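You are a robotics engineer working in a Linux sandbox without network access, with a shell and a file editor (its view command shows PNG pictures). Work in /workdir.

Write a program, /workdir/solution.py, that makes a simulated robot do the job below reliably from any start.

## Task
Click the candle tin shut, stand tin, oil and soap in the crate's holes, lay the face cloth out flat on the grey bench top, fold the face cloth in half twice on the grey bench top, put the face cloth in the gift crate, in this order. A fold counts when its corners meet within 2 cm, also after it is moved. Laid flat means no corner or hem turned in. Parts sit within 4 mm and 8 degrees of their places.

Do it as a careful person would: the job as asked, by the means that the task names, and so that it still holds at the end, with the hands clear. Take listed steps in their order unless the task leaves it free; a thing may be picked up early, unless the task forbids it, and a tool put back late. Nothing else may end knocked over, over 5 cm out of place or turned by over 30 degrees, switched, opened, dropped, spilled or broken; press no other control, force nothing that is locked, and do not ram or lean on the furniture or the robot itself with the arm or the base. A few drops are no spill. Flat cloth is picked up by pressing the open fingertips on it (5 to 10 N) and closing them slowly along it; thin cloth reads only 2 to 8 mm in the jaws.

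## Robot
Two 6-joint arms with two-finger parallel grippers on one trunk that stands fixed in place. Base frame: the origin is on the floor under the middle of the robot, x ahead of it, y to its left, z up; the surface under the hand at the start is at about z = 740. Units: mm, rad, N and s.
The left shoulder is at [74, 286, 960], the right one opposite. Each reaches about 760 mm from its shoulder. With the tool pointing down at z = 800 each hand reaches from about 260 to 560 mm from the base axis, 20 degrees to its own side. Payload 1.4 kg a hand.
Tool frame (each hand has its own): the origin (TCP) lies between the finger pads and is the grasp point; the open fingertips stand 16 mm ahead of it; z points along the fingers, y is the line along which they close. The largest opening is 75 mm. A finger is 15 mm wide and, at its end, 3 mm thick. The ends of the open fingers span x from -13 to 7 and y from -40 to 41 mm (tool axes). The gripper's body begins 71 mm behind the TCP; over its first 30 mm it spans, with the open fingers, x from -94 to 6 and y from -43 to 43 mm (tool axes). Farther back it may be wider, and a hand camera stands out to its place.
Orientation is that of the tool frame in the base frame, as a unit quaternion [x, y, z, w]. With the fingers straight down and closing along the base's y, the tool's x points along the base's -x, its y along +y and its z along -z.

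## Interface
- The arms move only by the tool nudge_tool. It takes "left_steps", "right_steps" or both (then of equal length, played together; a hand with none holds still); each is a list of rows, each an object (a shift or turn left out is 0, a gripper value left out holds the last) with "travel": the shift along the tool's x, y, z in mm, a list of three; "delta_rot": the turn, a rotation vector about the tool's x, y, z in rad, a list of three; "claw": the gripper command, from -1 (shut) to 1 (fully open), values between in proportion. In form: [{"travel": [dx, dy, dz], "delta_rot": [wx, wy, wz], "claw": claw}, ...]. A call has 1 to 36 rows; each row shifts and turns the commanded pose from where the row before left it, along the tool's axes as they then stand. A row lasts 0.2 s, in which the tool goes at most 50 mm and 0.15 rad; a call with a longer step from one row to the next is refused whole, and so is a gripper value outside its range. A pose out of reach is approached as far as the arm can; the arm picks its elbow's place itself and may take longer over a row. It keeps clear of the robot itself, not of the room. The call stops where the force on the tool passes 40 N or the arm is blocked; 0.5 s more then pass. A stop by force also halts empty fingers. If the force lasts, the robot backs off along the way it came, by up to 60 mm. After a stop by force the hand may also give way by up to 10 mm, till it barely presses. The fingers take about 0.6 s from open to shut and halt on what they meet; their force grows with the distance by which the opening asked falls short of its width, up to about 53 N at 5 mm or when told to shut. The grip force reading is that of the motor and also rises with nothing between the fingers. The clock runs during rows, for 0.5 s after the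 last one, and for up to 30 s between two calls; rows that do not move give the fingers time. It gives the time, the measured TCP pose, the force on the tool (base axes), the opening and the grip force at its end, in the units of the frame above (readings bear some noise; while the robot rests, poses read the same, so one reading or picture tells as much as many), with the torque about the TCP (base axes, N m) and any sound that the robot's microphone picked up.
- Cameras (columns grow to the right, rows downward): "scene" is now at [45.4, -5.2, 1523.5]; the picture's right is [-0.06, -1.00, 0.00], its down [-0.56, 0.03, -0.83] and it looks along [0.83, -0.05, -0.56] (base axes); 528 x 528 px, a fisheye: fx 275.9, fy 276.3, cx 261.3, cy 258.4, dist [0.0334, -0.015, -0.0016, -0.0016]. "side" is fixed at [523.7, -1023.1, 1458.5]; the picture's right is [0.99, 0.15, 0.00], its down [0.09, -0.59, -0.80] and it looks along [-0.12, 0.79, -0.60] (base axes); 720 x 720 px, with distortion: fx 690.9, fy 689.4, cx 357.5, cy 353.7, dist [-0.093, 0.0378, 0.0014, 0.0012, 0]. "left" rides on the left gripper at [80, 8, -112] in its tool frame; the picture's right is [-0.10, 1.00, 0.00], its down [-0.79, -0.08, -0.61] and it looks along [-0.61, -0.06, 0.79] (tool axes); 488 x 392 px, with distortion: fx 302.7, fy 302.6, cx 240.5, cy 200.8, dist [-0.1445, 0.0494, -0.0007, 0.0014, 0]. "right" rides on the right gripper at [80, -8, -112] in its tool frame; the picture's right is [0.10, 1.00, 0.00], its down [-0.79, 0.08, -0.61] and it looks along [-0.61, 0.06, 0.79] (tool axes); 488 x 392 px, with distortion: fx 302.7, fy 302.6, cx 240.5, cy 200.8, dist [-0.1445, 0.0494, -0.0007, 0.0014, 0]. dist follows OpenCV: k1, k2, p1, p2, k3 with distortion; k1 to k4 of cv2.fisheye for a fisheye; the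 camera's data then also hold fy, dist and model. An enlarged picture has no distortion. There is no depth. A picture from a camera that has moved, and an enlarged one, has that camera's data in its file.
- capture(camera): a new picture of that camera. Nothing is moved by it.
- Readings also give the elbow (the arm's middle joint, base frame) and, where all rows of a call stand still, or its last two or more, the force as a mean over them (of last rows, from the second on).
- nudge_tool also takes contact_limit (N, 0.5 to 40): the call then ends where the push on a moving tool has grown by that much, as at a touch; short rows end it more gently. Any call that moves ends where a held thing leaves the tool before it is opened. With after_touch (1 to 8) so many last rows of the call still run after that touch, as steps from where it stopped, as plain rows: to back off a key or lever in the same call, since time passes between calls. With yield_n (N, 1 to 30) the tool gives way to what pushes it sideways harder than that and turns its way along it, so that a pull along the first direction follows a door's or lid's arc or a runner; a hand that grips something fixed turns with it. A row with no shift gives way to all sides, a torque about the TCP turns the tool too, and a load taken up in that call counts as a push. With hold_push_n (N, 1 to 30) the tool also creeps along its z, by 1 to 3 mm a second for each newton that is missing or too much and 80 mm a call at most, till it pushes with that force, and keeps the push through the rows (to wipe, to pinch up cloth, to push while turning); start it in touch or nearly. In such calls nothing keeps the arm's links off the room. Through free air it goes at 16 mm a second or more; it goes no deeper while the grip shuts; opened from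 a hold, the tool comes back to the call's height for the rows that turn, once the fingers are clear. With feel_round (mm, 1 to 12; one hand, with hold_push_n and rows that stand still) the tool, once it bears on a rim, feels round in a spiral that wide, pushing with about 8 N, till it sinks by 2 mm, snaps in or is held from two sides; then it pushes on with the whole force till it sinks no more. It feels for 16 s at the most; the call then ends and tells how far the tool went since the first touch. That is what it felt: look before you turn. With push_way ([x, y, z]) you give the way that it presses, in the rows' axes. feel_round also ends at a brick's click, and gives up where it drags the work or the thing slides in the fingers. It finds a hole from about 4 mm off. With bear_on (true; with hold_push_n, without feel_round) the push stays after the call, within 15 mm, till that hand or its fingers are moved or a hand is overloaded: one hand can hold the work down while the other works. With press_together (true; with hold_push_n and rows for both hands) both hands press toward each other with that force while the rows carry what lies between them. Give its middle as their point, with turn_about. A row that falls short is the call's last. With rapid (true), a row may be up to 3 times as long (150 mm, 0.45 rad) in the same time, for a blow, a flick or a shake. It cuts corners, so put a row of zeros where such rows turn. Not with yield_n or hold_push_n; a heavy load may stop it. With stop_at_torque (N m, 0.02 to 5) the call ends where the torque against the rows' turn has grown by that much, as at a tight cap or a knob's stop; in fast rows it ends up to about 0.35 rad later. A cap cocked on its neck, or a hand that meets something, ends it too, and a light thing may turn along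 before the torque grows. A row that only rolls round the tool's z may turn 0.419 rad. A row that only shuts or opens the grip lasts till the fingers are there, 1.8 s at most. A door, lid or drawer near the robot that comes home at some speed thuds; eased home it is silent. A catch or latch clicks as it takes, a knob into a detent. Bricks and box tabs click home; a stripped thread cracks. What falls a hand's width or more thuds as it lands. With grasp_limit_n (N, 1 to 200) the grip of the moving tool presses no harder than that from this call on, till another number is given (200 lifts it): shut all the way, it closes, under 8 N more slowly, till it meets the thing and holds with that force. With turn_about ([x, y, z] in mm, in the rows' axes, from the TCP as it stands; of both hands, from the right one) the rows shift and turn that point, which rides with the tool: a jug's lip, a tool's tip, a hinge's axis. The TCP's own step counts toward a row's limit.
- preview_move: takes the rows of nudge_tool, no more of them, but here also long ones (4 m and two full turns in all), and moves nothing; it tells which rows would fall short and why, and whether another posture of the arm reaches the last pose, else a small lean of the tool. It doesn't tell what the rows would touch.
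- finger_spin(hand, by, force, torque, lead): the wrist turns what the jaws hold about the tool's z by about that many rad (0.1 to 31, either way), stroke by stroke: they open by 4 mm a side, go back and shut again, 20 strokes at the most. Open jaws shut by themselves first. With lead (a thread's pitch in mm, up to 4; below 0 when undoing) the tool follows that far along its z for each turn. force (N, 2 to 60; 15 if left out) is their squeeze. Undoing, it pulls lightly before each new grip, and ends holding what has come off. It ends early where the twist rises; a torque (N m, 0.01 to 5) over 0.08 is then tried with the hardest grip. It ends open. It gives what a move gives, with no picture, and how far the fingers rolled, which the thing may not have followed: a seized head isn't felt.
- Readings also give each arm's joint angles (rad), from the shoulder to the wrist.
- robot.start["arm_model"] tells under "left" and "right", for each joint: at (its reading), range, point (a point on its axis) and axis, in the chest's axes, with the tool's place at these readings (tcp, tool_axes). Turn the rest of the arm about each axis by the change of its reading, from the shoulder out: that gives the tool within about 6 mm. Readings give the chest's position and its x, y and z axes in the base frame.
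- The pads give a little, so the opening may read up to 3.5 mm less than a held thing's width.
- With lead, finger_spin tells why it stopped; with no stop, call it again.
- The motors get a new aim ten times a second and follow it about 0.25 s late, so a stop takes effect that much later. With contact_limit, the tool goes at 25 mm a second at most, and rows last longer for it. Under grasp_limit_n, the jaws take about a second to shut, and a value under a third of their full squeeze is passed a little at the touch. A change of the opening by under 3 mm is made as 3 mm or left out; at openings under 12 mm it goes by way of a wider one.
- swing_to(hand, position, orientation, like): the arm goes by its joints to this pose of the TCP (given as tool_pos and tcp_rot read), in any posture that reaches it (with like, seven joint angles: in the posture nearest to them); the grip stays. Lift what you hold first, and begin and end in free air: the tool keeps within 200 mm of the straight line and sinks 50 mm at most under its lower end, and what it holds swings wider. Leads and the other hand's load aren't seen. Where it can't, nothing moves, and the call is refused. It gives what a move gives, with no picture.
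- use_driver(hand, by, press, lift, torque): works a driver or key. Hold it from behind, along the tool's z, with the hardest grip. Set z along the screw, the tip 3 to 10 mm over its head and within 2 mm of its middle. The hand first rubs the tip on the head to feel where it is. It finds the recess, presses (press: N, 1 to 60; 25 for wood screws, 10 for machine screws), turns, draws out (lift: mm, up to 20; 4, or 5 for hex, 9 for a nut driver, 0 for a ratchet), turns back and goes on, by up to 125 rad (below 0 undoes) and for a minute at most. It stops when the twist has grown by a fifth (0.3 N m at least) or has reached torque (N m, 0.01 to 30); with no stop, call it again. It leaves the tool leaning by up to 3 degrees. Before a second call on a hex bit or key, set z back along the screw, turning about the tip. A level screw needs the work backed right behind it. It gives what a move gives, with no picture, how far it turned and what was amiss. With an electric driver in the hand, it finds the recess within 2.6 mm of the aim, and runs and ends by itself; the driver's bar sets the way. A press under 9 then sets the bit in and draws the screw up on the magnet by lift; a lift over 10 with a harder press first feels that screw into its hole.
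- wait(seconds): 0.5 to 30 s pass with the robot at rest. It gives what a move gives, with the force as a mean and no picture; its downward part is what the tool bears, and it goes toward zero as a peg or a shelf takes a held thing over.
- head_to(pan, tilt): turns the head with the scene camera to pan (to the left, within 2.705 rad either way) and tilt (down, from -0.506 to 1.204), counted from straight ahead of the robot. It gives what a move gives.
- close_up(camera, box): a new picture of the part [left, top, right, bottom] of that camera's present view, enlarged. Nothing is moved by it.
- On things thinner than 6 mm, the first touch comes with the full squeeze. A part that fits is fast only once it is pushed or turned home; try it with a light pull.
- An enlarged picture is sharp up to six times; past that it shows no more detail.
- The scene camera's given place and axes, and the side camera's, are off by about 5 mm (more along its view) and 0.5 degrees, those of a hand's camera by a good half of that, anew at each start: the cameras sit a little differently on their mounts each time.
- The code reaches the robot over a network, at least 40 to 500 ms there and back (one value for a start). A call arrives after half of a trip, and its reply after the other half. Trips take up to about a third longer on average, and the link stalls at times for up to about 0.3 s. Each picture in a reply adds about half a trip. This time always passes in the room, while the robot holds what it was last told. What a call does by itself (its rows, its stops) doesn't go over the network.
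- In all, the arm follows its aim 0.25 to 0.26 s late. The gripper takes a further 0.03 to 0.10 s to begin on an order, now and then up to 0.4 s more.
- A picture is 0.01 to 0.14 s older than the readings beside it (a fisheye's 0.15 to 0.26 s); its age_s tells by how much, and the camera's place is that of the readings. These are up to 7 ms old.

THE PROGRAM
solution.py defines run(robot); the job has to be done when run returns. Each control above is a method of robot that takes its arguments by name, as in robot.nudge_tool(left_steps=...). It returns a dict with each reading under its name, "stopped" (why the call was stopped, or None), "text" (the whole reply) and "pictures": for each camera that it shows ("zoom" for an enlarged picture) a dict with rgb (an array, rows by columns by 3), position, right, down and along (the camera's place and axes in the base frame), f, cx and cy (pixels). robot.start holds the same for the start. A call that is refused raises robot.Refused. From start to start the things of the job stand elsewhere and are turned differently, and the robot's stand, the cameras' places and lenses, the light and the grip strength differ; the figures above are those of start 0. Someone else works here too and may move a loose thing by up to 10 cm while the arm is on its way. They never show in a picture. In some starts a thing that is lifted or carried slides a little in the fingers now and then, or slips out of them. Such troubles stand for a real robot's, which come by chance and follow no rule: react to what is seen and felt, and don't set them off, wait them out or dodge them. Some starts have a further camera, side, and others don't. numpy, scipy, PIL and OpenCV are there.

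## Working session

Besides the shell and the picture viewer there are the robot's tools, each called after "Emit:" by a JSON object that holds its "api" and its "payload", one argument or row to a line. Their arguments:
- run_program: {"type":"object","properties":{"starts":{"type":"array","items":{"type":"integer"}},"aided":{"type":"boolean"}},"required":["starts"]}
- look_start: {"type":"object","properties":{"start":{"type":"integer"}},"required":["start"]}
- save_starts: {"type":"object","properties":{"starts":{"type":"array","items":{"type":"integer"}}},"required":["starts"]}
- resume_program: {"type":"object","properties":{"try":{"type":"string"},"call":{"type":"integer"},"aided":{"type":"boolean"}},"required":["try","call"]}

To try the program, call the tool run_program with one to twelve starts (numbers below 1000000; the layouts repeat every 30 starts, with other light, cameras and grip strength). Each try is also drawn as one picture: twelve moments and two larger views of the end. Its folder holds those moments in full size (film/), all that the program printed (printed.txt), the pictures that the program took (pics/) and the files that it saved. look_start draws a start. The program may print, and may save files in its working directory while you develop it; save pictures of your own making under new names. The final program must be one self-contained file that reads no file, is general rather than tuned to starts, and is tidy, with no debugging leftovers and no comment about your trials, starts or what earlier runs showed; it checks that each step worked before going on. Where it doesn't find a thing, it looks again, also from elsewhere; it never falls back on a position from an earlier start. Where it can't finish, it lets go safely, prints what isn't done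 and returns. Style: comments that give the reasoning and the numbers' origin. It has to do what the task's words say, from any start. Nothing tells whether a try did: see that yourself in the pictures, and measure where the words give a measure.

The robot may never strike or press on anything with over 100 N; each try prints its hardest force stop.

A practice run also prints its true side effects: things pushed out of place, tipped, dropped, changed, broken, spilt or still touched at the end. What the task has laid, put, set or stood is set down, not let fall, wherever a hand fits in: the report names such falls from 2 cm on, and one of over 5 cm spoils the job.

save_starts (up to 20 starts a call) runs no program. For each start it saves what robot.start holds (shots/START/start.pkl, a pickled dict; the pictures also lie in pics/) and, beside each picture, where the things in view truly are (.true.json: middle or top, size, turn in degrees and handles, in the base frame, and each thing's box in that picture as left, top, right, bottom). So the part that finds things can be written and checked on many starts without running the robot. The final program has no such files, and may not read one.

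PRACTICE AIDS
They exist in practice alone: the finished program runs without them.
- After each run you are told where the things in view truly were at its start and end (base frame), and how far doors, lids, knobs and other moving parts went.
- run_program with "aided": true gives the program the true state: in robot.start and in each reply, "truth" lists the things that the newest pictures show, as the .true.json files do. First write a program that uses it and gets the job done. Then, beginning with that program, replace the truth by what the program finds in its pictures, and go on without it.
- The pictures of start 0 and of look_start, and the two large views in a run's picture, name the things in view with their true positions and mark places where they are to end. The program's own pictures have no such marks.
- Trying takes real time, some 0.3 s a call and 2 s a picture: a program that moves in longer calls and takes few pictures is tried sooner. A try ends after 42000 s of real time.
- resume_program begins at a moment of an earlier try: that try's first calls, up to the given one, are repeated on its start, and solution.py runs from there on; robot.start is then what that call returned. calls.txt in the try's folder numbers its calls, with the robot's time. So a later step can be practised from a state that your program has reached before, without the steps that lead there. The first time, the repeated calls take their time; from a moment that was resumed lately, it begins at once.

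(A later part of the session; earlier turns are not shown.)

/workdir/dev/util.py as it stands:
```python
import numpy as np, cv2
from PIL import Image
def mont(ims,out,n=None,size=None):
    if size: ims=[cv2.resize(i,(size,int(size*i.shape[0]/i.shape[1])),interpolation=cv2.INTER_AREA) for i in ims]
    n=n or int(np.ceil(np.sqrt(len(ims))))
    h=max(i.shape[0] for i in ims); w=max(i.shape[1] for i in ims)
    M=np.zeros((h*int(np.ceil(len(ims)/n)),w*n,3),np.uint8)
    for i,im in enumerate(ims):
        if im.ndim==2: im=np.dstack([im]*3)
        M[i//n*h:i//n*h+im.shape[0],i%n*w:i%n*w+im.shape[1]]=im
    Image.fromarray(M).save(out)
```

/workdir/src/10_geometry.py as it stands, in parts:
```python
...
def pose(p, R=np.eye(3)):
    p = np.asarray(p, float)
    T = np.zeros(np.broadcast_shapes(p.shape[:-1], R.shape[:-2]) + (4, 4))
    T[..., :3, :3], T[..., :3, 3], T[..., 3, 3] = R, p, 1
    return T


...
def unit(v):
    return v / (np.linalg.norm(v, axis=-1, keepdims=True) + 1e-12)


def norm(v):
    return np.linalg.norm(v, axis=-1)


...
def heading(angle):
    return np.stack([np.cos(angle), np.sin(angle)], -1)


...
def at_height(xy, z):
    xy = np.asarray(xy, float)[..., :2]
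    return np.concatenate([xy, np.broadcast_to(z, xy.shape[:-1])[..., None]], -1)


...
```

View /workdir/start0/pics/000_side.png

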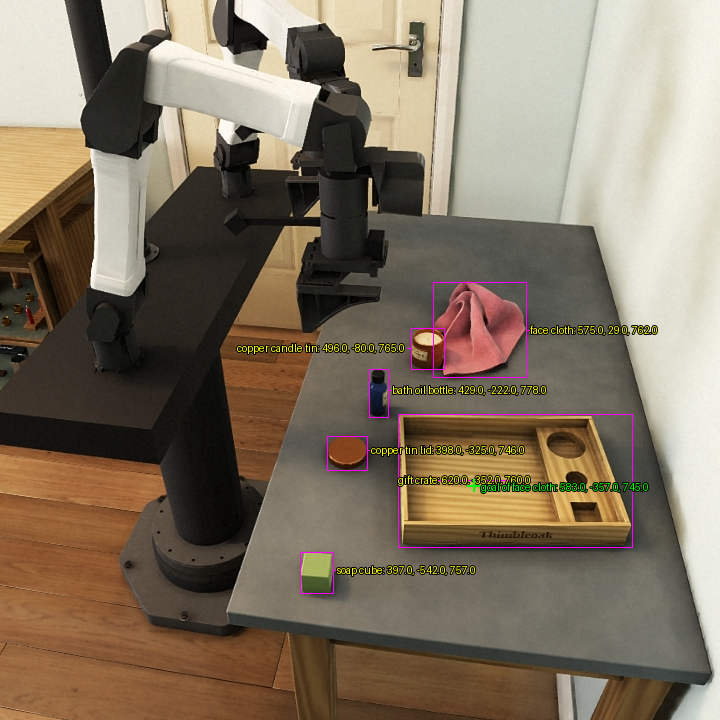

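```bash
cd /workdir && cat dev/e2.py dev/e3.py dev/fit2.py dev/summ.py && python3 dev/summ.py | head -70; ls runs/005_start3 runs/005_start3/pics; python3 -c "
import json
print(json.dumps(json.load(open('shots/0/pics/000_scene.true.json')))[:2500])" 2>/dev/null || ls shots/0 shots/0/pics
```

```text
def run(robot):
    b=Bot(robot); T=robot.start['truth']; D=[]; sd=robot.start['pictures']['side']
    b.swing('left',[150,560,980],tool(1.2,0.2))
    p=np.array([400,-300,900.]); v=p+[0,0,60]-sd['position']; v/=np.linalg.norm(v); h=np.cross(v,[0,0,1]); h/=np.linalg.norm(h); dn=np.cross(v,h)
    if dn[2]>0: dn=-dn
    for R in (np.array([np.cross(v,dn),v,dn]).T, np.array([-v,np.cross(dn,-v),dn]).T):
        if okq(ik('right',p,R)):
            b.swing('right',p,R); b.upd(robot.wait(seconds=.5)); D.append((b.pose('right'),b.zoom('side',boxof(sd,p-R[:,2]*100,190))))
            b.move(right=(p,R),claw=-1,hold=4); D.append((b.pose('right'),b.zoom('side',boxof(sd,p-R[:,2]*40,90)))); D.append((b.pose('right'),b.cap('right')));  b.move(right=(p,R),claw=1,hold=4)
    pickle.dump(D,open('e2.pkl','wb'))
    b.swing('right',[250,-450,980],tool(-.5,0.2))
    b.upd(robot.head_to(pan=0,tilt=1.0)); sc=b.cap('scene')
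    def look(tag,c=None):
        cl=thing(b.truth or T,'cloth'); c=np.array(cl['centre']) if c is None else c
        b.zoom('scene',boxof(sc,c,270)); b.zoom('side',boxof(sd,c,270)); cl=thing(b.truth,'cloth')
        print(tag,cl['own_corners'],cl['lies_open'],b.pose('right')[0],b.last['right_grip_width'],b.last['right_force']); return cl
    cl=look('start'); C=np.array(cl['own_corners'],float); m=np.array(cl['centre']); k=np.argmax(np.linalg.norm(C-m,axis=1))
    d=(m-C[k])*[1,1,0]; d/=np.linalg.norm(d); g=C[k]+d*25; az=np.arctan2(d[1],d[0]); R=tool(az)
    if not okq(ik('right',g+[0,0,100],R)): R=tool(az-np.pi/2)
    b.swing('right',g+[0,0,100],R); b.move(right=(g+[0,0,35],R),claw=0,hold=2)
    b.move(right=(g+[0,0,-5],R),step=4,contact_limit=5); print('touch',b.pose('right')[0],b.last['right_force'])
    b.cap('right')
    r=b.upd(robot.nudge_tool(right_steps=[{}]*4+[{'claw':c} for c in np.linspace(-.1,-1,10)]+[{}]*2,hold_push_n=7)); print('pinch',b.pose('right')[0],r['right_force'],r['right_grip_width'],r['right_finger_force'],r['stopped'])
    b.cap('right'); b.zoom('side',boxof(sd,g,70))
    b.move(right=(g+[0,0,80],R),step=20); b.cap('right'); look('lifted')
    R2=tool(0.8,1.0); b.move(right=(np.array([450,0,1000.]),tool(0.8,0.4)),step=25); b.move(right=(np.array([450,0,1220.]),R2),step=25,hold=6); look('hang',np.array([450,0,1000.]))
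    b.move(right=(np.array([450,150,1200.]),R2),step=25,hold=3)
    b.move(right=(np.array([430,20,950.]),tool(0.8,.4)),step=20)
    b.move(right=(np.array([400,-170,775.]),tool(0.8,.2)),step=20); b.move(right=(np.array([400,-175,765.]),tool(0.8,.2)),claw=0,hold=4)
    b.move(right=(np.array([380,-200,900.]),tool(0.6,.2)));b.swing('right',[250,-450,980],tool(-.5,0.2)); look('laid')
def run(robot):
    b=Bot(robot); T=robot.start['truth']; D={}
    for h,s in SIDE.items():
        b.swing(h,[60+200*np.cos(1.4),s*(300+200*np.sin(1.4)),1000],tool(s*1.4,0.1))
    b.upd(robot.head_to(pan=-0.15,tilt=1.0)); b.upd(robot.wait(seconds=.5)); sc=D['scene']=b.cap('scene'); T=b.truth
    def z(P,rad): return b.zoom('scene',np.clip(boxof(sc,P,rad),0,528))
    for n,rad in(('crate',200),('tin',100),('lid',100),('bottle',100),('cube',100),('cloth',190)): D[n]=z(thing(T,n)['centre'],rad)
    pickle.dump((T,D),open('e3.pkl','wb'))
exec(open('dev/base0.py').read())
from scipy.optimize import least_squares
np.set_printoptions(precision=2)
out=pickle.load(open('dev/cal.pkl','rb'))
def grav(h,q):
    P,R=fk(h,q,True); s=SIDE[h]
    ms=[(1.0,(P[1]+P[2])/2,2),(0.9,(P[2]+P[3])/2,3),(0.45,P[3]+R[3]@[30,0,-50],4),(0.4,P[4]+R[4]@[0,0,-20],5),(0.55,P[4]+R[5]@[0,0,-80],6)]
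    ax=[np.array([0,0,-s]),R[0][:,1],R[0][:,1],R[0][:,1],s*R[3][:,0],s*R[4][:,2]]; pt=[P[0],P[1],P[2],P[3],P[4],P[4]]
    return np.array([sum(ax[j]@np.cross(c-pt[j],[0,0,-9.81*m])/1000 for m,c,k in ms if k>j) for j in range(6)])
for mode in ['base','sep','sep+base','sep+grav','toolrot','toolrot+base+grav']:
  for s,rows in out.items():
    def res(v):
        R_=[];prev=None
        for q,p,R,pt,Rt,e,n in rows:
            q=ik('right',p,R); g=grav('right',q); dq=np.radians(v[:6])
            if 'grav' in mode: dq=dq+np.radians(v[15:21])*g
            p2,R2=fk('right',q+dq)
            if 'sep' in mode: R2=fk('right',q+dq+np.radians(np.r_[0,0,0,v[24:27]]))[1]
            if 'toolrot' in mode: R2=R2@Rot.from_rotvec(np.radians(v[24:27])).as_matrix()
            if 'base' in mode: p2=p2+v[21:24]
            Rm=Rot.from_rotvec(np.radians(v[9:12])).as_matrix(); cam=np.array([80,-8,-112.])
            p2=p2+R2@(cam+v[6:9]-Rm@cam); R2=R2@Rm
            Z=rz(np.radians(v[14])); c=np.array([540,-350,0]); p2=Z@(p2-c)+c+[v[12],v[13],0]; R2=Z@R2
            R_.append(np.r_[p2-pt,np.degrees(Rot.from_matrix(R2@Rt.T).as_rotvec())*4])
        return np.r_[np.ravel(R_),v[:6]/3*.3,v[6:9]/2*.3,v[9:12]/.3*.3,v[12:14]/.1*.3,v[14]/.3*.3,v[15:]*.03]
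    r=least_squares(res,np.zeros(27),loss='soft_l1'); e=res(r.x)[:6*len(rows)].reshape(-1,6); v=r.x
    print(mode,s,'rms',np.sqrt((e**2).mean(0))/[1,1,1,4,4,4],'\n   off',v[:6],'cam',v[6:12],'crate',v[12:15],'\n   g',v[15:21],'x',v[21:])
import json,glob,pickle
for s in range(40):
    T={}
    for f in sorted(glob.glob(f'shots/{s}/pics/*.true.json')):
        for t in json.load(open(f))['things']:
            k=t['name']+('_top' if 'top' in t else '')
            T[k]=t
    d=pickle.load(open(f'shots/{s}/start.pkl','rb'))
    print('---',s,list(d['pictures']),d['left_tool_pos'],d['right_tool_pos'],d['chest position'])
    for k,t in T.items():
        print('   ',k,t.get('centre',t.get('top')),t.get('size'),t.get('yaw'),t.get('lies_open',''),t.get('top_z',''))
--- 0 ['scene', 'right', 'left', 'side'] [269.6, 42.7, 967.9] [347.0, -284.0, 967.6] [-0.1, -0.1, 959.9]
    gift crate [620.0, -352.0, 760.0] [284.0, 204.0, 40.0] 7.0  
    copper candle tin [496.0, -80.0, 765.0] [54.0, 54.0, 50.0] -51.0  
    bath oil bottle [429.0, -222.0, 778.0] [28.0, 28.0, 76.0] 119.0  
    soap cube [397.0, -542.0, 757.0] [34.0, 34.0, 34.0] -177.0  
    copper tin lid [398.0, -325.0, 746.0] [56.0, 56.0, 12.0] -107.0  
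    face cloth [575.0, 29.0, 762.0] None None 0.32 803.0
    grey bench top_top [573.0, -50.0, 740.0] [1080.0, 530.0] -90.0  
    gift crate_top [583.0, -357.0, 745.0] [194.0, 190.0] 7.0  
--- 1 ['scene', 'right', 'left', 'side'] [266.5, 65.2, 967.6] [325.6, -265.0, 988.7] [0.1, -0.2, 959.9]
    gift crate [603.0, -375.0, 760.0] [284.0, 204.0, 40.0] -71.0  
    copper candle tin [524.0, -90.0, 765.0] [54.0, 54.0, 50.0] 126.0  
    bath oil bottle [429.0, -218.0, 778.0] [28.0, 28.0, 76.0] 2.0  
    soap cube [383.0, -313.0, 757.0] [34.0, 34.0, 34.0] 5.0  
    copper tin lid [356.0, -503.0, 746.0] [56.0, 56.0, 12.0] 28.0  
    face cloth [483.0, 20.0, 765.0] None None 0.28 803.0
    grey bench top_top [573.0, 0.0, 740.0] [1080.0, 530.0] -90.0  
    gift crate_top [590.0, -339.0, 745.0] [194.0, 190.0] -71.0  
--- 2 ['scene', 'right', 'left', 'side'] [329.9, 218.5, 967.6] [272.3, -26.0, 968.1] [0.0, -0.1, 959.8]
    gift crate [543.0, -141.0, 760.0] [284.0, 204.0, 40.0] -102.0  
    copper candle tin [280.0, 133.0, 765.0] [54.0, 54.0, 50.0] 88.0  
    bath oil bottle [371.0, 158.0, 778.0] [28.0, 28.0, 76.0] 2.0  
    soap cube [357.0, -208.0, 757.0] [34.0, 34.0, 34.0] 169.0  
    copper tin lid [351.0, -44.0, 746.0] [56.0, 56.0, 12.0] 177.0  
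    face cloth [404.0, 278.0, 763.0] None None 0.31 804.0
    grey bench top_top [473.0, 150.0, 740.0] [1080.0, 530.0] -90.0  
    gift crate_top [550.0, -104.0, 745.0] [194.0, 190.0] -102.0  
--- 3 ['scene', 'right', 'left', 'side'] [271.6, 36.3, 967.2] [312.0, -242.5, 998.9] [-0.0, -0.2, 959.9]
    gift crate [523.0, -332.0, 760.0] [284.0, 204.0, 40.0] 133.0  
    copper candle tin [259.0, -358.0, 765.0] [54.0, 54.0, 50.0] -14.0  
    bath oil bottle [231.0, -285.0, 778.0] [28.0, 28.0, 76.0] 8.0  
    soap cube [276.0, -484.0, 757.0] [34.0, 34.0, 34.0] -59.0  
    copper tin lid [298.0, -268.0, 746.0] [56.0, 56.0, 12.0] -83.0  
    face cloth [462.0, 2.0, 765.0] None None 0.28 808.0
    gift crate_top [549.0, -360.0, 745.0] [194.0, 190.0] 133.0  
--- 4 ['scene', 'right', 'left', 'side'] [272.1, -36.6, 967.8] [279.7, -278.3, 967.4] [0.0, -0.1, 960.0]
    gift crate [538.0, -335.0, 760.0] [284.0, 204.0, 40.0] -97.0  
    copper candle tin [308.0, -586.0, 765.0] [54.0, 54.0, 50.0] -40.0  
    bath oil bottle [424.0, -564.0, 778.0] [28.0, 28.0, 76.0] -118.0  
    soap cube [344.0, -510.0, 757.0] [34.0, 34.0, 34.0] -4.0  
    copper tin lid [323.0, -432.0, 746.0] [56.0, 56.0, 12.0] -112.0  
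    face cloth [376.0, -90.0, 765.0] None None 0.28 805.0
    grey bench top_top [523.0, -150.0, 740.0] [1080.0, 530.0] -90.0  
    gift crate_top [542.0, -298.0, 745.0] [194.0, 190.0] -97.0  
--- 5 ['scene', 'right', 'left', 'side'] [272.7, -28.9, 967.9] [276.2, -282.2, 967.4] [-0.0, 0.0, 960.2]
    gift crate [512.0, -389.0, 760.0] [284.0, 204.0, 40.0] 166.0  
    copper candle tin [266.0, -237.0, 765.0] [54.0, 54.0, 50.0] -133.0  
    bath oil bottle [288.0, -379.0, 778.0] [28.0, 28.0, 76.0] 140.0  
    soap cube [295.0, -464.0, 757.0] [34.0, 34.0, 34.0] 15.0  
    copper tin lid [222.0, -451.0, 746.0] [56.0, 56.0, 12.0] 88.0  
    face cloth [299.0, -28.0, 764.0] None None 0.29 803.0
    grey bench top_top [423.0, -100.0, 740.0] [1080.0, 530.0] -90.0  
    gift crate_top [549.0, -398.0, 745.0] [194.0, 190.0] 166.0  
--- 6 ['scene', 'right', 'left', 'side'] [274.2, 6.0, 967.8] [355.9, -340.9, 967.7] [0.1, 0.1, 959.9]
    gift crate [502.0, -373.0, 760.0] [284.0, 204.0, 40.0] -63.0  
    copper candle tin [253.0, -474.0, 765.0] [54.0, 54.0, 50.0] 63.0  
    bath oil bottle [209.0, -224.0, 778.0] [28.0, 28.0, 76.0] 25.0  
    soap cube [309.0, -264.0, 757.0] [34.0, 34.0, 34.0] -178.0  
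    copper tin lid [225.0, -573.0, 746.0] [56.0, 56.0, 12.0] 57.0  
    face cloth [411.0, -59.0, 763.0] None None 0.31 806.0
    grey bench top_top [423.0, -100.0, 740.0] [1080.0, 530.0] -90.0  
    gift crate_top [484.0, -339.0, 745.0] [194.0, 190.0] -63.0  
--- 7 ['scene', 'right', 'left', 'side'] [272.9, 28.4, 967.6] [282.1, -178.9, 1004.7] [0.1, -0.0, 960.0]
    gift crate [533.0, -356.0, 760.0] [284.0, 204.0, 40.0] 69.0  
    copper candle tin [323.0, -200.0, 765.0] [54.0, 54.0, 50.0] 147.0  
    bath oil bottle [333.0, -486.0, 778.0] [28.0, 28.0, 76.0] -28.0  
    soap cube [255.0, -48.0, 757.0] [34.0, 34.0, 34.0] 169.0  
    copper tin lid [304.0, -363.0, 746.0] [56.0, 56.0, 12.0] 137.0  
    face cloth [451.0, 33.0, 763.0] None None 0.31 802.0
    grey bench top_top [473.0, -50.0, 740.0] [1080.0, 530.0] -90.0  
runs/005_start3:
calls.txt
e2.pkl
film
film.png
pics
printed.txt
solution.py

runs/005_start3/pics:
000_left.json
000_left.png
000_right.json
000_right.png
000_scene.json
000_scene.png
000_side.json
000_side.png
004_scene.json
004_scene.png
005_zoom.json
005_zoom.png
006_zoom.json
006_zoom.png
011_right.json
011_right.png
014_right.json
014_right.png
015_zoom.json
015_zoom.png
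017_right.json
017_right.png
018_zoom.json
018_zoom.png
019_zoom.json
019_zoom.png
023_zoom.json
023_zoom.png
{"time_s": 0.0, "things": [{"name": "gift crate", "centre": [620.0, -352.0, 760.0], "size": [284.0, 204.0, 40.0], "yaw": 7.0, "tilt": 0, "foot_top_z": [740.0, 780.0], "box": [307, 307, 388, 387]}, {"name": "copper candle tin", "centre": [496.0, -80.0, 765.0], "size": [54.0, 54.0, 50.0], "yaw": -51.0, "tilt": 0, "foot_top_z": [740.0, 790.0], "box": [268, 369, 287, 390]}, {"name": "bath oil bottle", "centre": [429.0, -222.0, 778.0], "size": [28.0, 28.0, 76.0], "yaw": 119.0, "tilt": 0, "foot_top_z": [740.0, 816.0], "box": [319, 383, 332, 401]}, {"name": "soap cube", "centre": [397.0, -542.0, 757.0], "size": [34.0, 34.0, 34.0], "yaw": -177.0, "tilt": 0, "foot_top_z": [740.0, 774.0], "box": [408, 379, 427, 397]}, {"name": "copper tin lid", "centre": [398.0, -325.0, 746.0], "size": [56.0, 56.0, 12.0], "yaw": -107.0, "tilt": 0, "foot_top_z": [740.0, 753.0], "box": [347, 391, 368, 411]}, {"name": "face cloth", "centre": [575.0, 29.0, 762.0], "corners": [[585.0, -106.0, 744.0], [649.0, 95.0, 744.0], [581.0, 128.0, 751.0], [528.0, -123.0, 743.0]], "top_z": 803.0, "own_corners": [[608.0, 85.0, 743.0], [513.0, 42.0, 743.0], [528.0, -123.0, 743.0], [637.0, 88.0, 743.0]], "lies_open": 0.32, "box": [245, 351, 290, 376]}, {"name": "grey bench top", "top": [573.0, -50.0, 740.0], "size": [1080.0, 530.0], "yaw": -90.0}, {"name": "gift crate", "top": [583.0, -357.0, 745.0], "size": [194.0, 190.0], "yaw": 7.0}]}Traceback (most recent call last):
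  File "/workdir/dev/summ.py", line 11, in <module>
    print('   ',k,t.get('centre',t.get('top')),t.get('size'),t.get('yaw'),t.get('lies_open',''),t.get('top_z',''))
    ~~~~~^^^^^^^^^^^^^^^^^^^^^^^^^^^^^^^^^^^^^^^^^^^^^^^^^^^^^^^^^^^^^^^^^^^^^^^^^^^^^^^^^^^^^^^^^^^^^^^^^^^^^^^^^
BrokenPipeError: [Errno 32] Broken pipe
```

```bash
cd /workdir && cat > /tmp/v1.py <<'E'
import sys; sys.path.insert(0,'dev')
exec(open('src/10_geometry.py').read())
from util import *
import pickle
T,D,S,sc=pickle.load(open('runs/004_start3/e1.pkl','rb'))
print({k:(v if k!='rgb' else v.shape) for k,v in S[0][2].items()})
print({k:(v if k!='rgb' else v.shape) for k,v in sc.items()})
ims=[S[i][2]['rgb'] for i in (0,8,15)]
for s in (1,18,6):
    T,D=pickle.load(open(f'runs/006_start{s}/e3.pkl','rb')); ims.append(D['scene']['rgb'])
print({k:(v if k!='rgb' else v.shape) for k,v in D['tin'].items()})
mont(ims,'dev/m1.png',3)
E
python3 /tmp/v1.py
```

```text
{'position': array([ 253.6, -277.5,  980.7]), 'right': array([ 0.0074,  0.974 , -0.2265]), 'down': array([0.2639, 0.2165, 0.9399]), 'along': array([ 0.9645, -0.0668, -0.2554]), 'f': 302.7, 'cx': 240.5, 'cy': 200.8, 'fy': 302.6, 'dist': array([-0.1445,  0.0494, -0.0007,  0.0014,  0.    ]), 'model': 'radial', 'age_s': 0.021, 'rgb': (392, 488, 3)}
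{'position': array([  13.1,  -40.5, 1489.9]), 'right': array([-0.5656, -0.8247,  0.    ]), 'down': array([-0.6932,  0.4754, -0.5417]), 'along': array([ 0.4467, -0.3064, -0.8406]), 'f': 275.9, 'cx': 261.3, 'cy': 258.4, 'fy': 276.3, 'dist': array([ 0.0334, -0.015 , -0.0016, -0.0016]), 'model': 'fisheye', 'age_s': 0.154, 'rgb': (528, 528, 3)}
{'position': array([  24.7,  -10.7, 1489.8]), 'right': array([-0.15  , -0.9887,  0.    ]), 'down': array([-0.8322,  0.1262, -0.5399]), 'along': array([ 0.5338, -0.081 , -0.8417]), 'f': 1969.7, 'cx': -840.5, 'cy': -114.9, 'age_s': 0.183, 'rgb': (528, 528, 3)}
```

View /workdir/dev/m1.png

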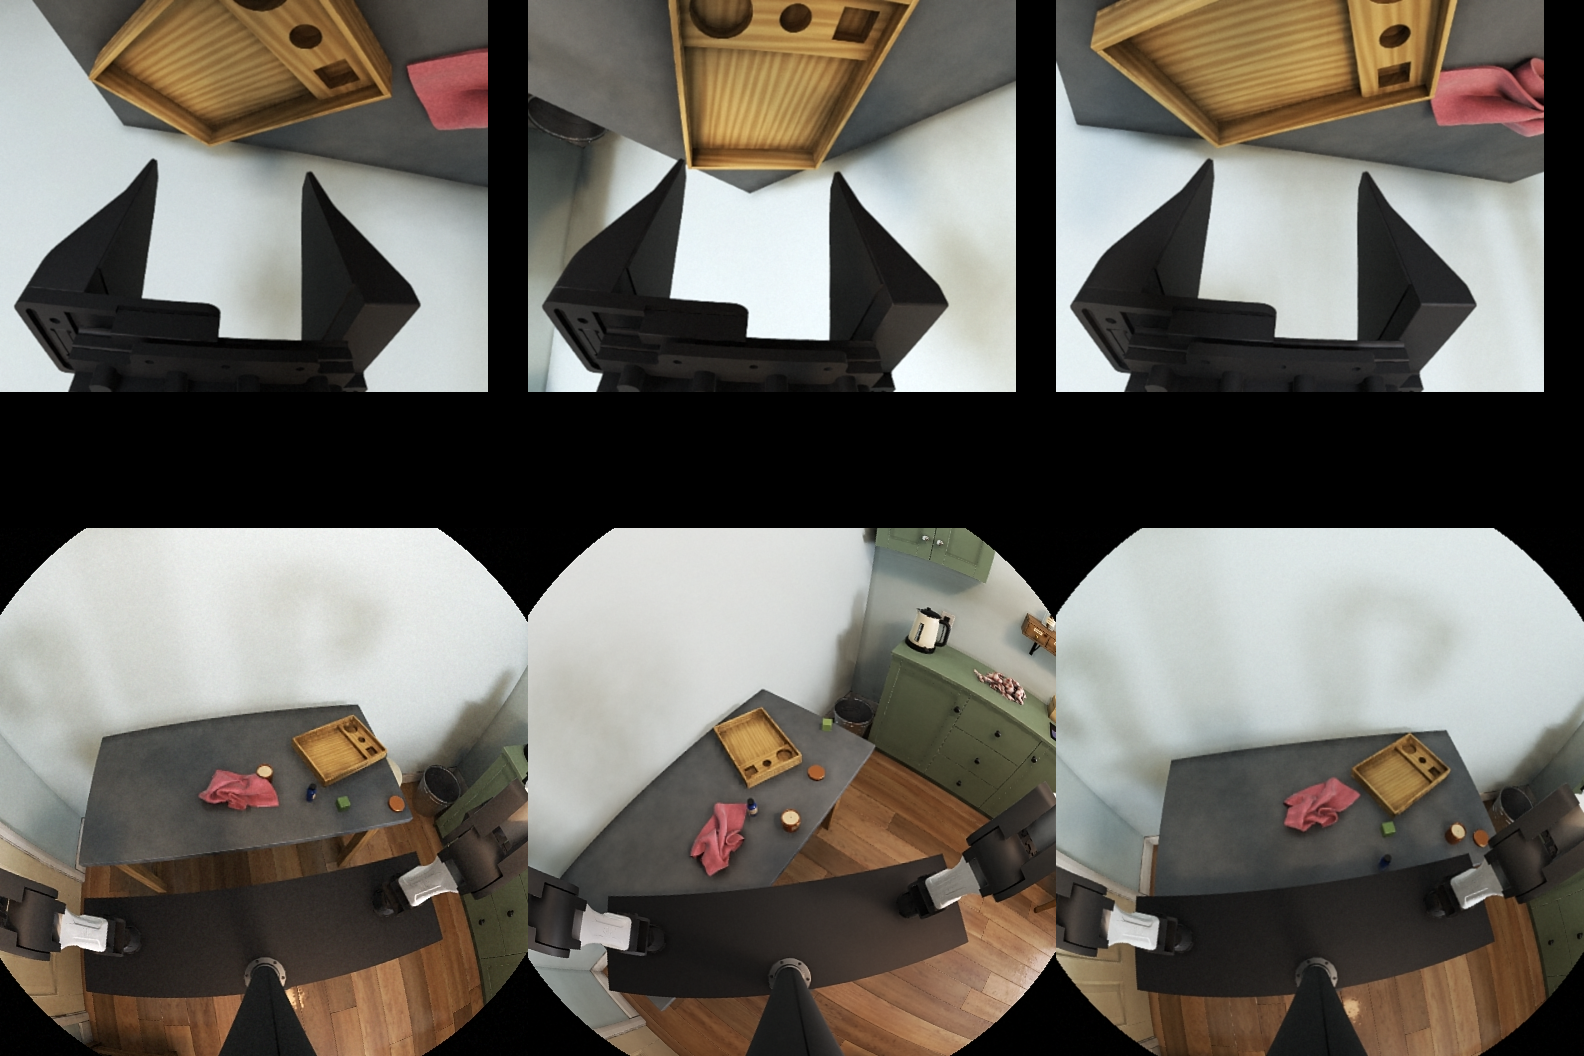

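```bash
cd /workdir && cat > src/20_camera.py <<'E'


# ----------------------------------------------------------------- cameras

def camera_pose(picture):
    return pose(picture["position"], np.array([picture["right"], picture["down"], picture["along"]], float).T)


class View:
    """A picture with the true pose T of its camera, whose axes are right, down and along.
    `screens` are convex bodies, each given by its corners, that hide what lies behind them."""

    def __init__(self, picture, T, screens=()):
        self.rgb = np.asarray(picture["rgb"], np.float32)
        self.size = np.array(self.rgb.shape[1::-1])
        self.focal = np.array([picture["f"], picture.get("fy", picture["f"])], float)
        self.centre = np.array([picture["cx"], picture["cy"]], float)
        self.fisheye = picture.get("model") == "fisheye"
        self.dist = np.asarray(picture.get("dist", np.zeros(5)), float)
        self.T, self.screens = T, list(screens)

    @property
    def eye(self):
        return self.T[:3, 3]

    def distort(self, xy):
        k, r2 = self.dist, (xy ** 2).sum(-1, keepdims=True) + 1e-12
        if self.fisheye:
            t = np.arctan(np.sqrt(r2))
            return xy / np.sqrt(r2) * t * np.polyval(np.r_[k[3::-1], 1], t * t)
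        r2 = np.minimum(r2, 2.0)        # the polynomial holds only near the picture
        p = k[[3, 2]]
        return xy * (np.polyval([k[4], k[1], k[0], 1], r2) + 2 * (xy @ p)[..., None]) + p * r2

    def pixels(self, points):
        local = (np.asarray(points, float) - self.eye) @ self.T[:3, :3]
        return self.distort(local[..., :2] / np.maximum(local[..., 2:], 1.0)) * self.focal + self.centre

    def rays(self, pixels):
        seen = (np.asarray(pixels, float) - self.centre) / self.focal
        xy = seen.copy()
        for _ in range(40):
            xy += seen - self.distort(xy)
        return unit(at_height(xy, 1.0)) @ self.T[:3, :3].T

    def on_level(self, pixels, z):
        rays = self.rays(pixels)
        return self.eye + rays * (z - self.eye[2]) / np.minimum(rays[..., 2:], -1e-3)

    def within(self, pixels, margin=2):
        return ((pixels >= margin) & (pixels <= self.size - 1 - margin)).all(-1)

    def sample(self, image, pixels):
        pixels = pixels.astype(np.float32)
        return cv2.remap(image, pixels[..., 0], pixels[..., 1], cv2.INTER_LINEAR,
                         borderMode=cv2.BORDER_REPLICATE)

    def silhouette(self, bodies):
        """The mask of the pixels that convex bodies cover."""
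        mask = np.zeros(self.size[::-1], np.uint8)
        for corners in bodies:
            outline = cv2.convexHull(np.clip(self.pixels(corners), -2e4, 2e4).astype(np.float32))
            cv2.fillConvexPoly(mask, np.round(outline * 8).astype(np.int32), 1, shift=3)
        return mask.astype(bool)
E
cat > /tmp/v2.py <<'E'
import sys; sys.path.insert(0,'dev')
exec(open('src/10_geometry.py').read()); exec(open('src/20_camera.py').read())
from util import *
import pickle,glob
np.set_printoptions(precision=2,suppress=True,linewidth=170)
ims=[]
for s in (1,2,6,9,12,18,19,24,27,28):
    T,D=pickle.load(open(f'runs/006_start{s}/e3.pkl','rb'))
    row=[]
    for n in ('tin','lid','bottle','cube'):
        c=D[n]; v=View(c,camera_pose(c)); t=[t for t in T if t['name'].endswith(n)][0]
        u=v.pixels(t['centre']).astype(int); u=np.clip(u,110,528-110)
        ims.append(c['rgb'][u[1]-110:u[1]+110,u[0]-110:u[0]+110])
mont(ims,'dev/m1.png',8,190)
E
python3 /tmp/v2.py
```

```text
(no output)
```

View /workdir/dev/m1.png

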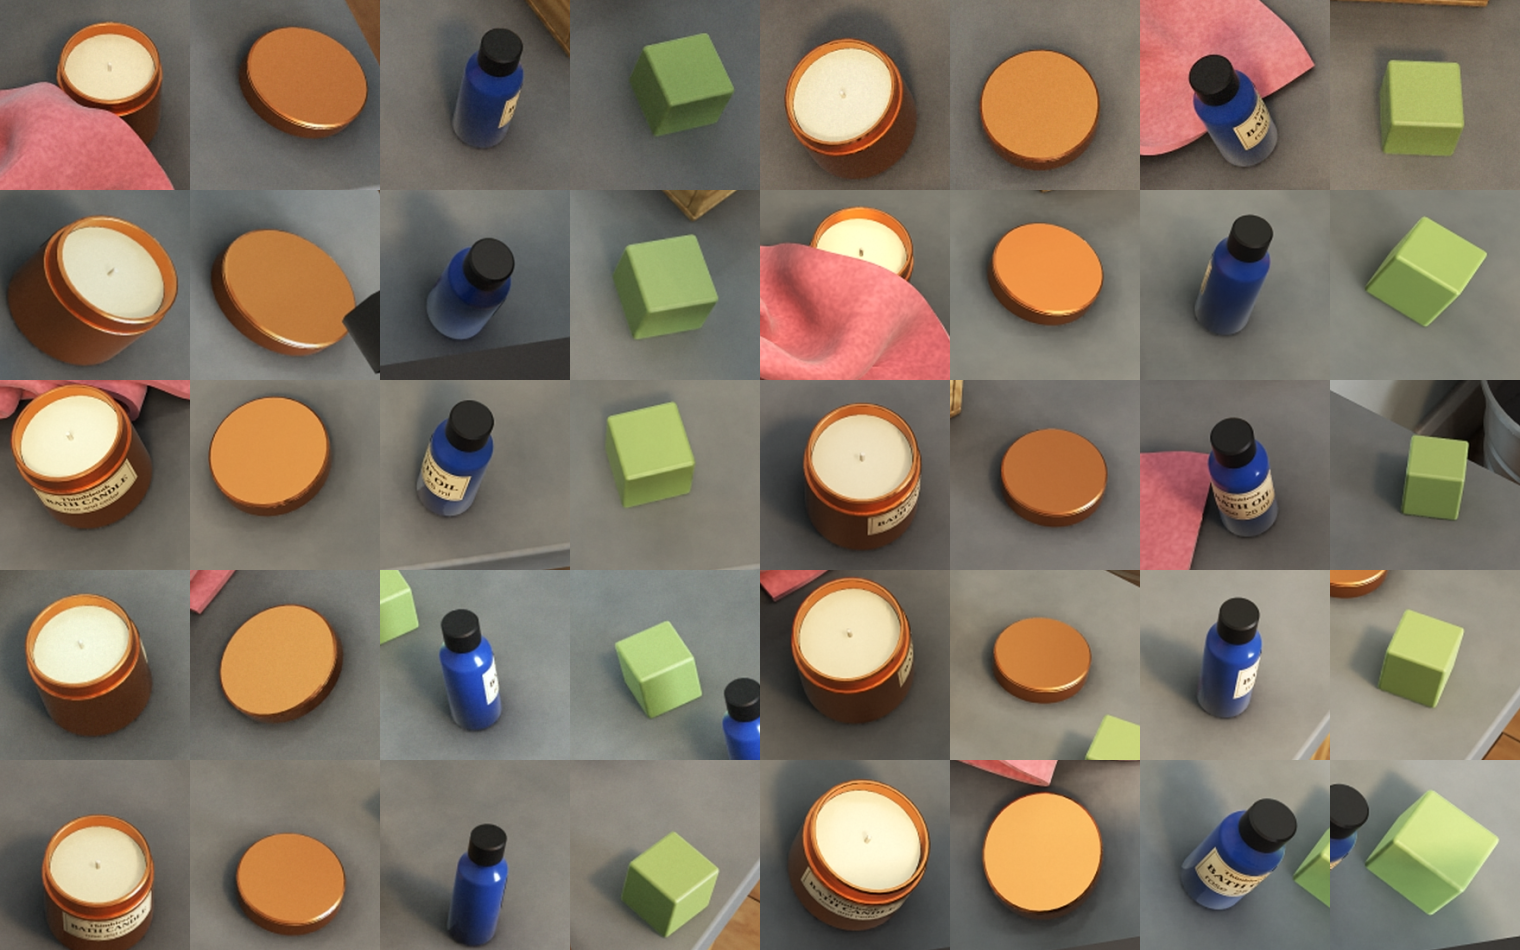

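```bash
cd /workdir && cat > /tmp/v3.py <<'E'
import sys; sys.path.insert(0,'dev')
exec(open('src/10_geometry.py').read()); exec(open('src/20_camera.py').read())
from util import *
import pickle,glob
np.set_printoptions(precision=2,suppress=True,linewidth=170)
def chroma(rgb):
    L=np.log(cv2.GaussianBlur(rgb,(0,0),1.0)+8)
    c=np.dstack([(2*L[...,0]-L[...,1]-L[...,2])/2,(L[...,1]-L[...,2])*0.866]); m=(norm(c)<0.25)&(rgb.mean(2)>55)&(rgb.mean(2)<175)
    return c-np.median(c[m],0),np.median(c[m],0)
ims=[]
for n in ('tin','lid','bottle','cube','cloth','crate'):
    im=np.zeros((500,500,3),np.float32); cnt=np.zeros((500,500),np.float32)
    for s in (1,2,6,9,12,18,19,24,27,28):
        T,D=pickle.load(open(f'runs/006_start{s}/e3.pkl','rb'))
        c=D[n]; v=View(c,camera_pose(c)); t=[t for t in T if t['name'].endswith(n) and 'centre' in t][0]
        ch,g=chroma(v.rgb)
        if n=='lid': print(g,end='')
        u=np.clip(v.pixels(t['centre']).astype(int),90,528-90); sl=np.s_[u[1]-90:u[1]+90,u[0]-90:u[0]+90] if n not in('cloth','crate') else np.s_[100:430,100:430]
        p=np.clip((ch[sl].reshape(-1,2)*[1,-1]*150+250).astype(int),0,499)
        np.add.at(im,(p[:,1],p[:,0]),v.rgb[sl].reshape(-1,3)); np.add.at(cnt,(p[:,1],p[:,0]),1)
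    im=np.where(cnt[...,None]>2,im/np.maximum(cnt,1)[...,None],255).astype(np.uint8).copy()
    for a in range(0,360,15): cv2.line(im,(250,250),tuple((250+400*heading(np.radians(-a))).astype(int).tolist()),(0,0,0) if a%90==0 else (190,190,190),1)
    for r in (.25,.5,1): cv2.circle(im,(250,250),int(r*150),(150,150,150),1)
    ims.append(im)
mont(ims,'dev/m1.png',3)
E
python3 /tmp/v3.py
```

```text
[0.02 0.02][0.11 0.08][0.   0.02][0.07 0.07][0.08 0.07][0.06 0.04][0.03 0.05][0.09 0.09][0.08 0.07][0.07 0.05]
```

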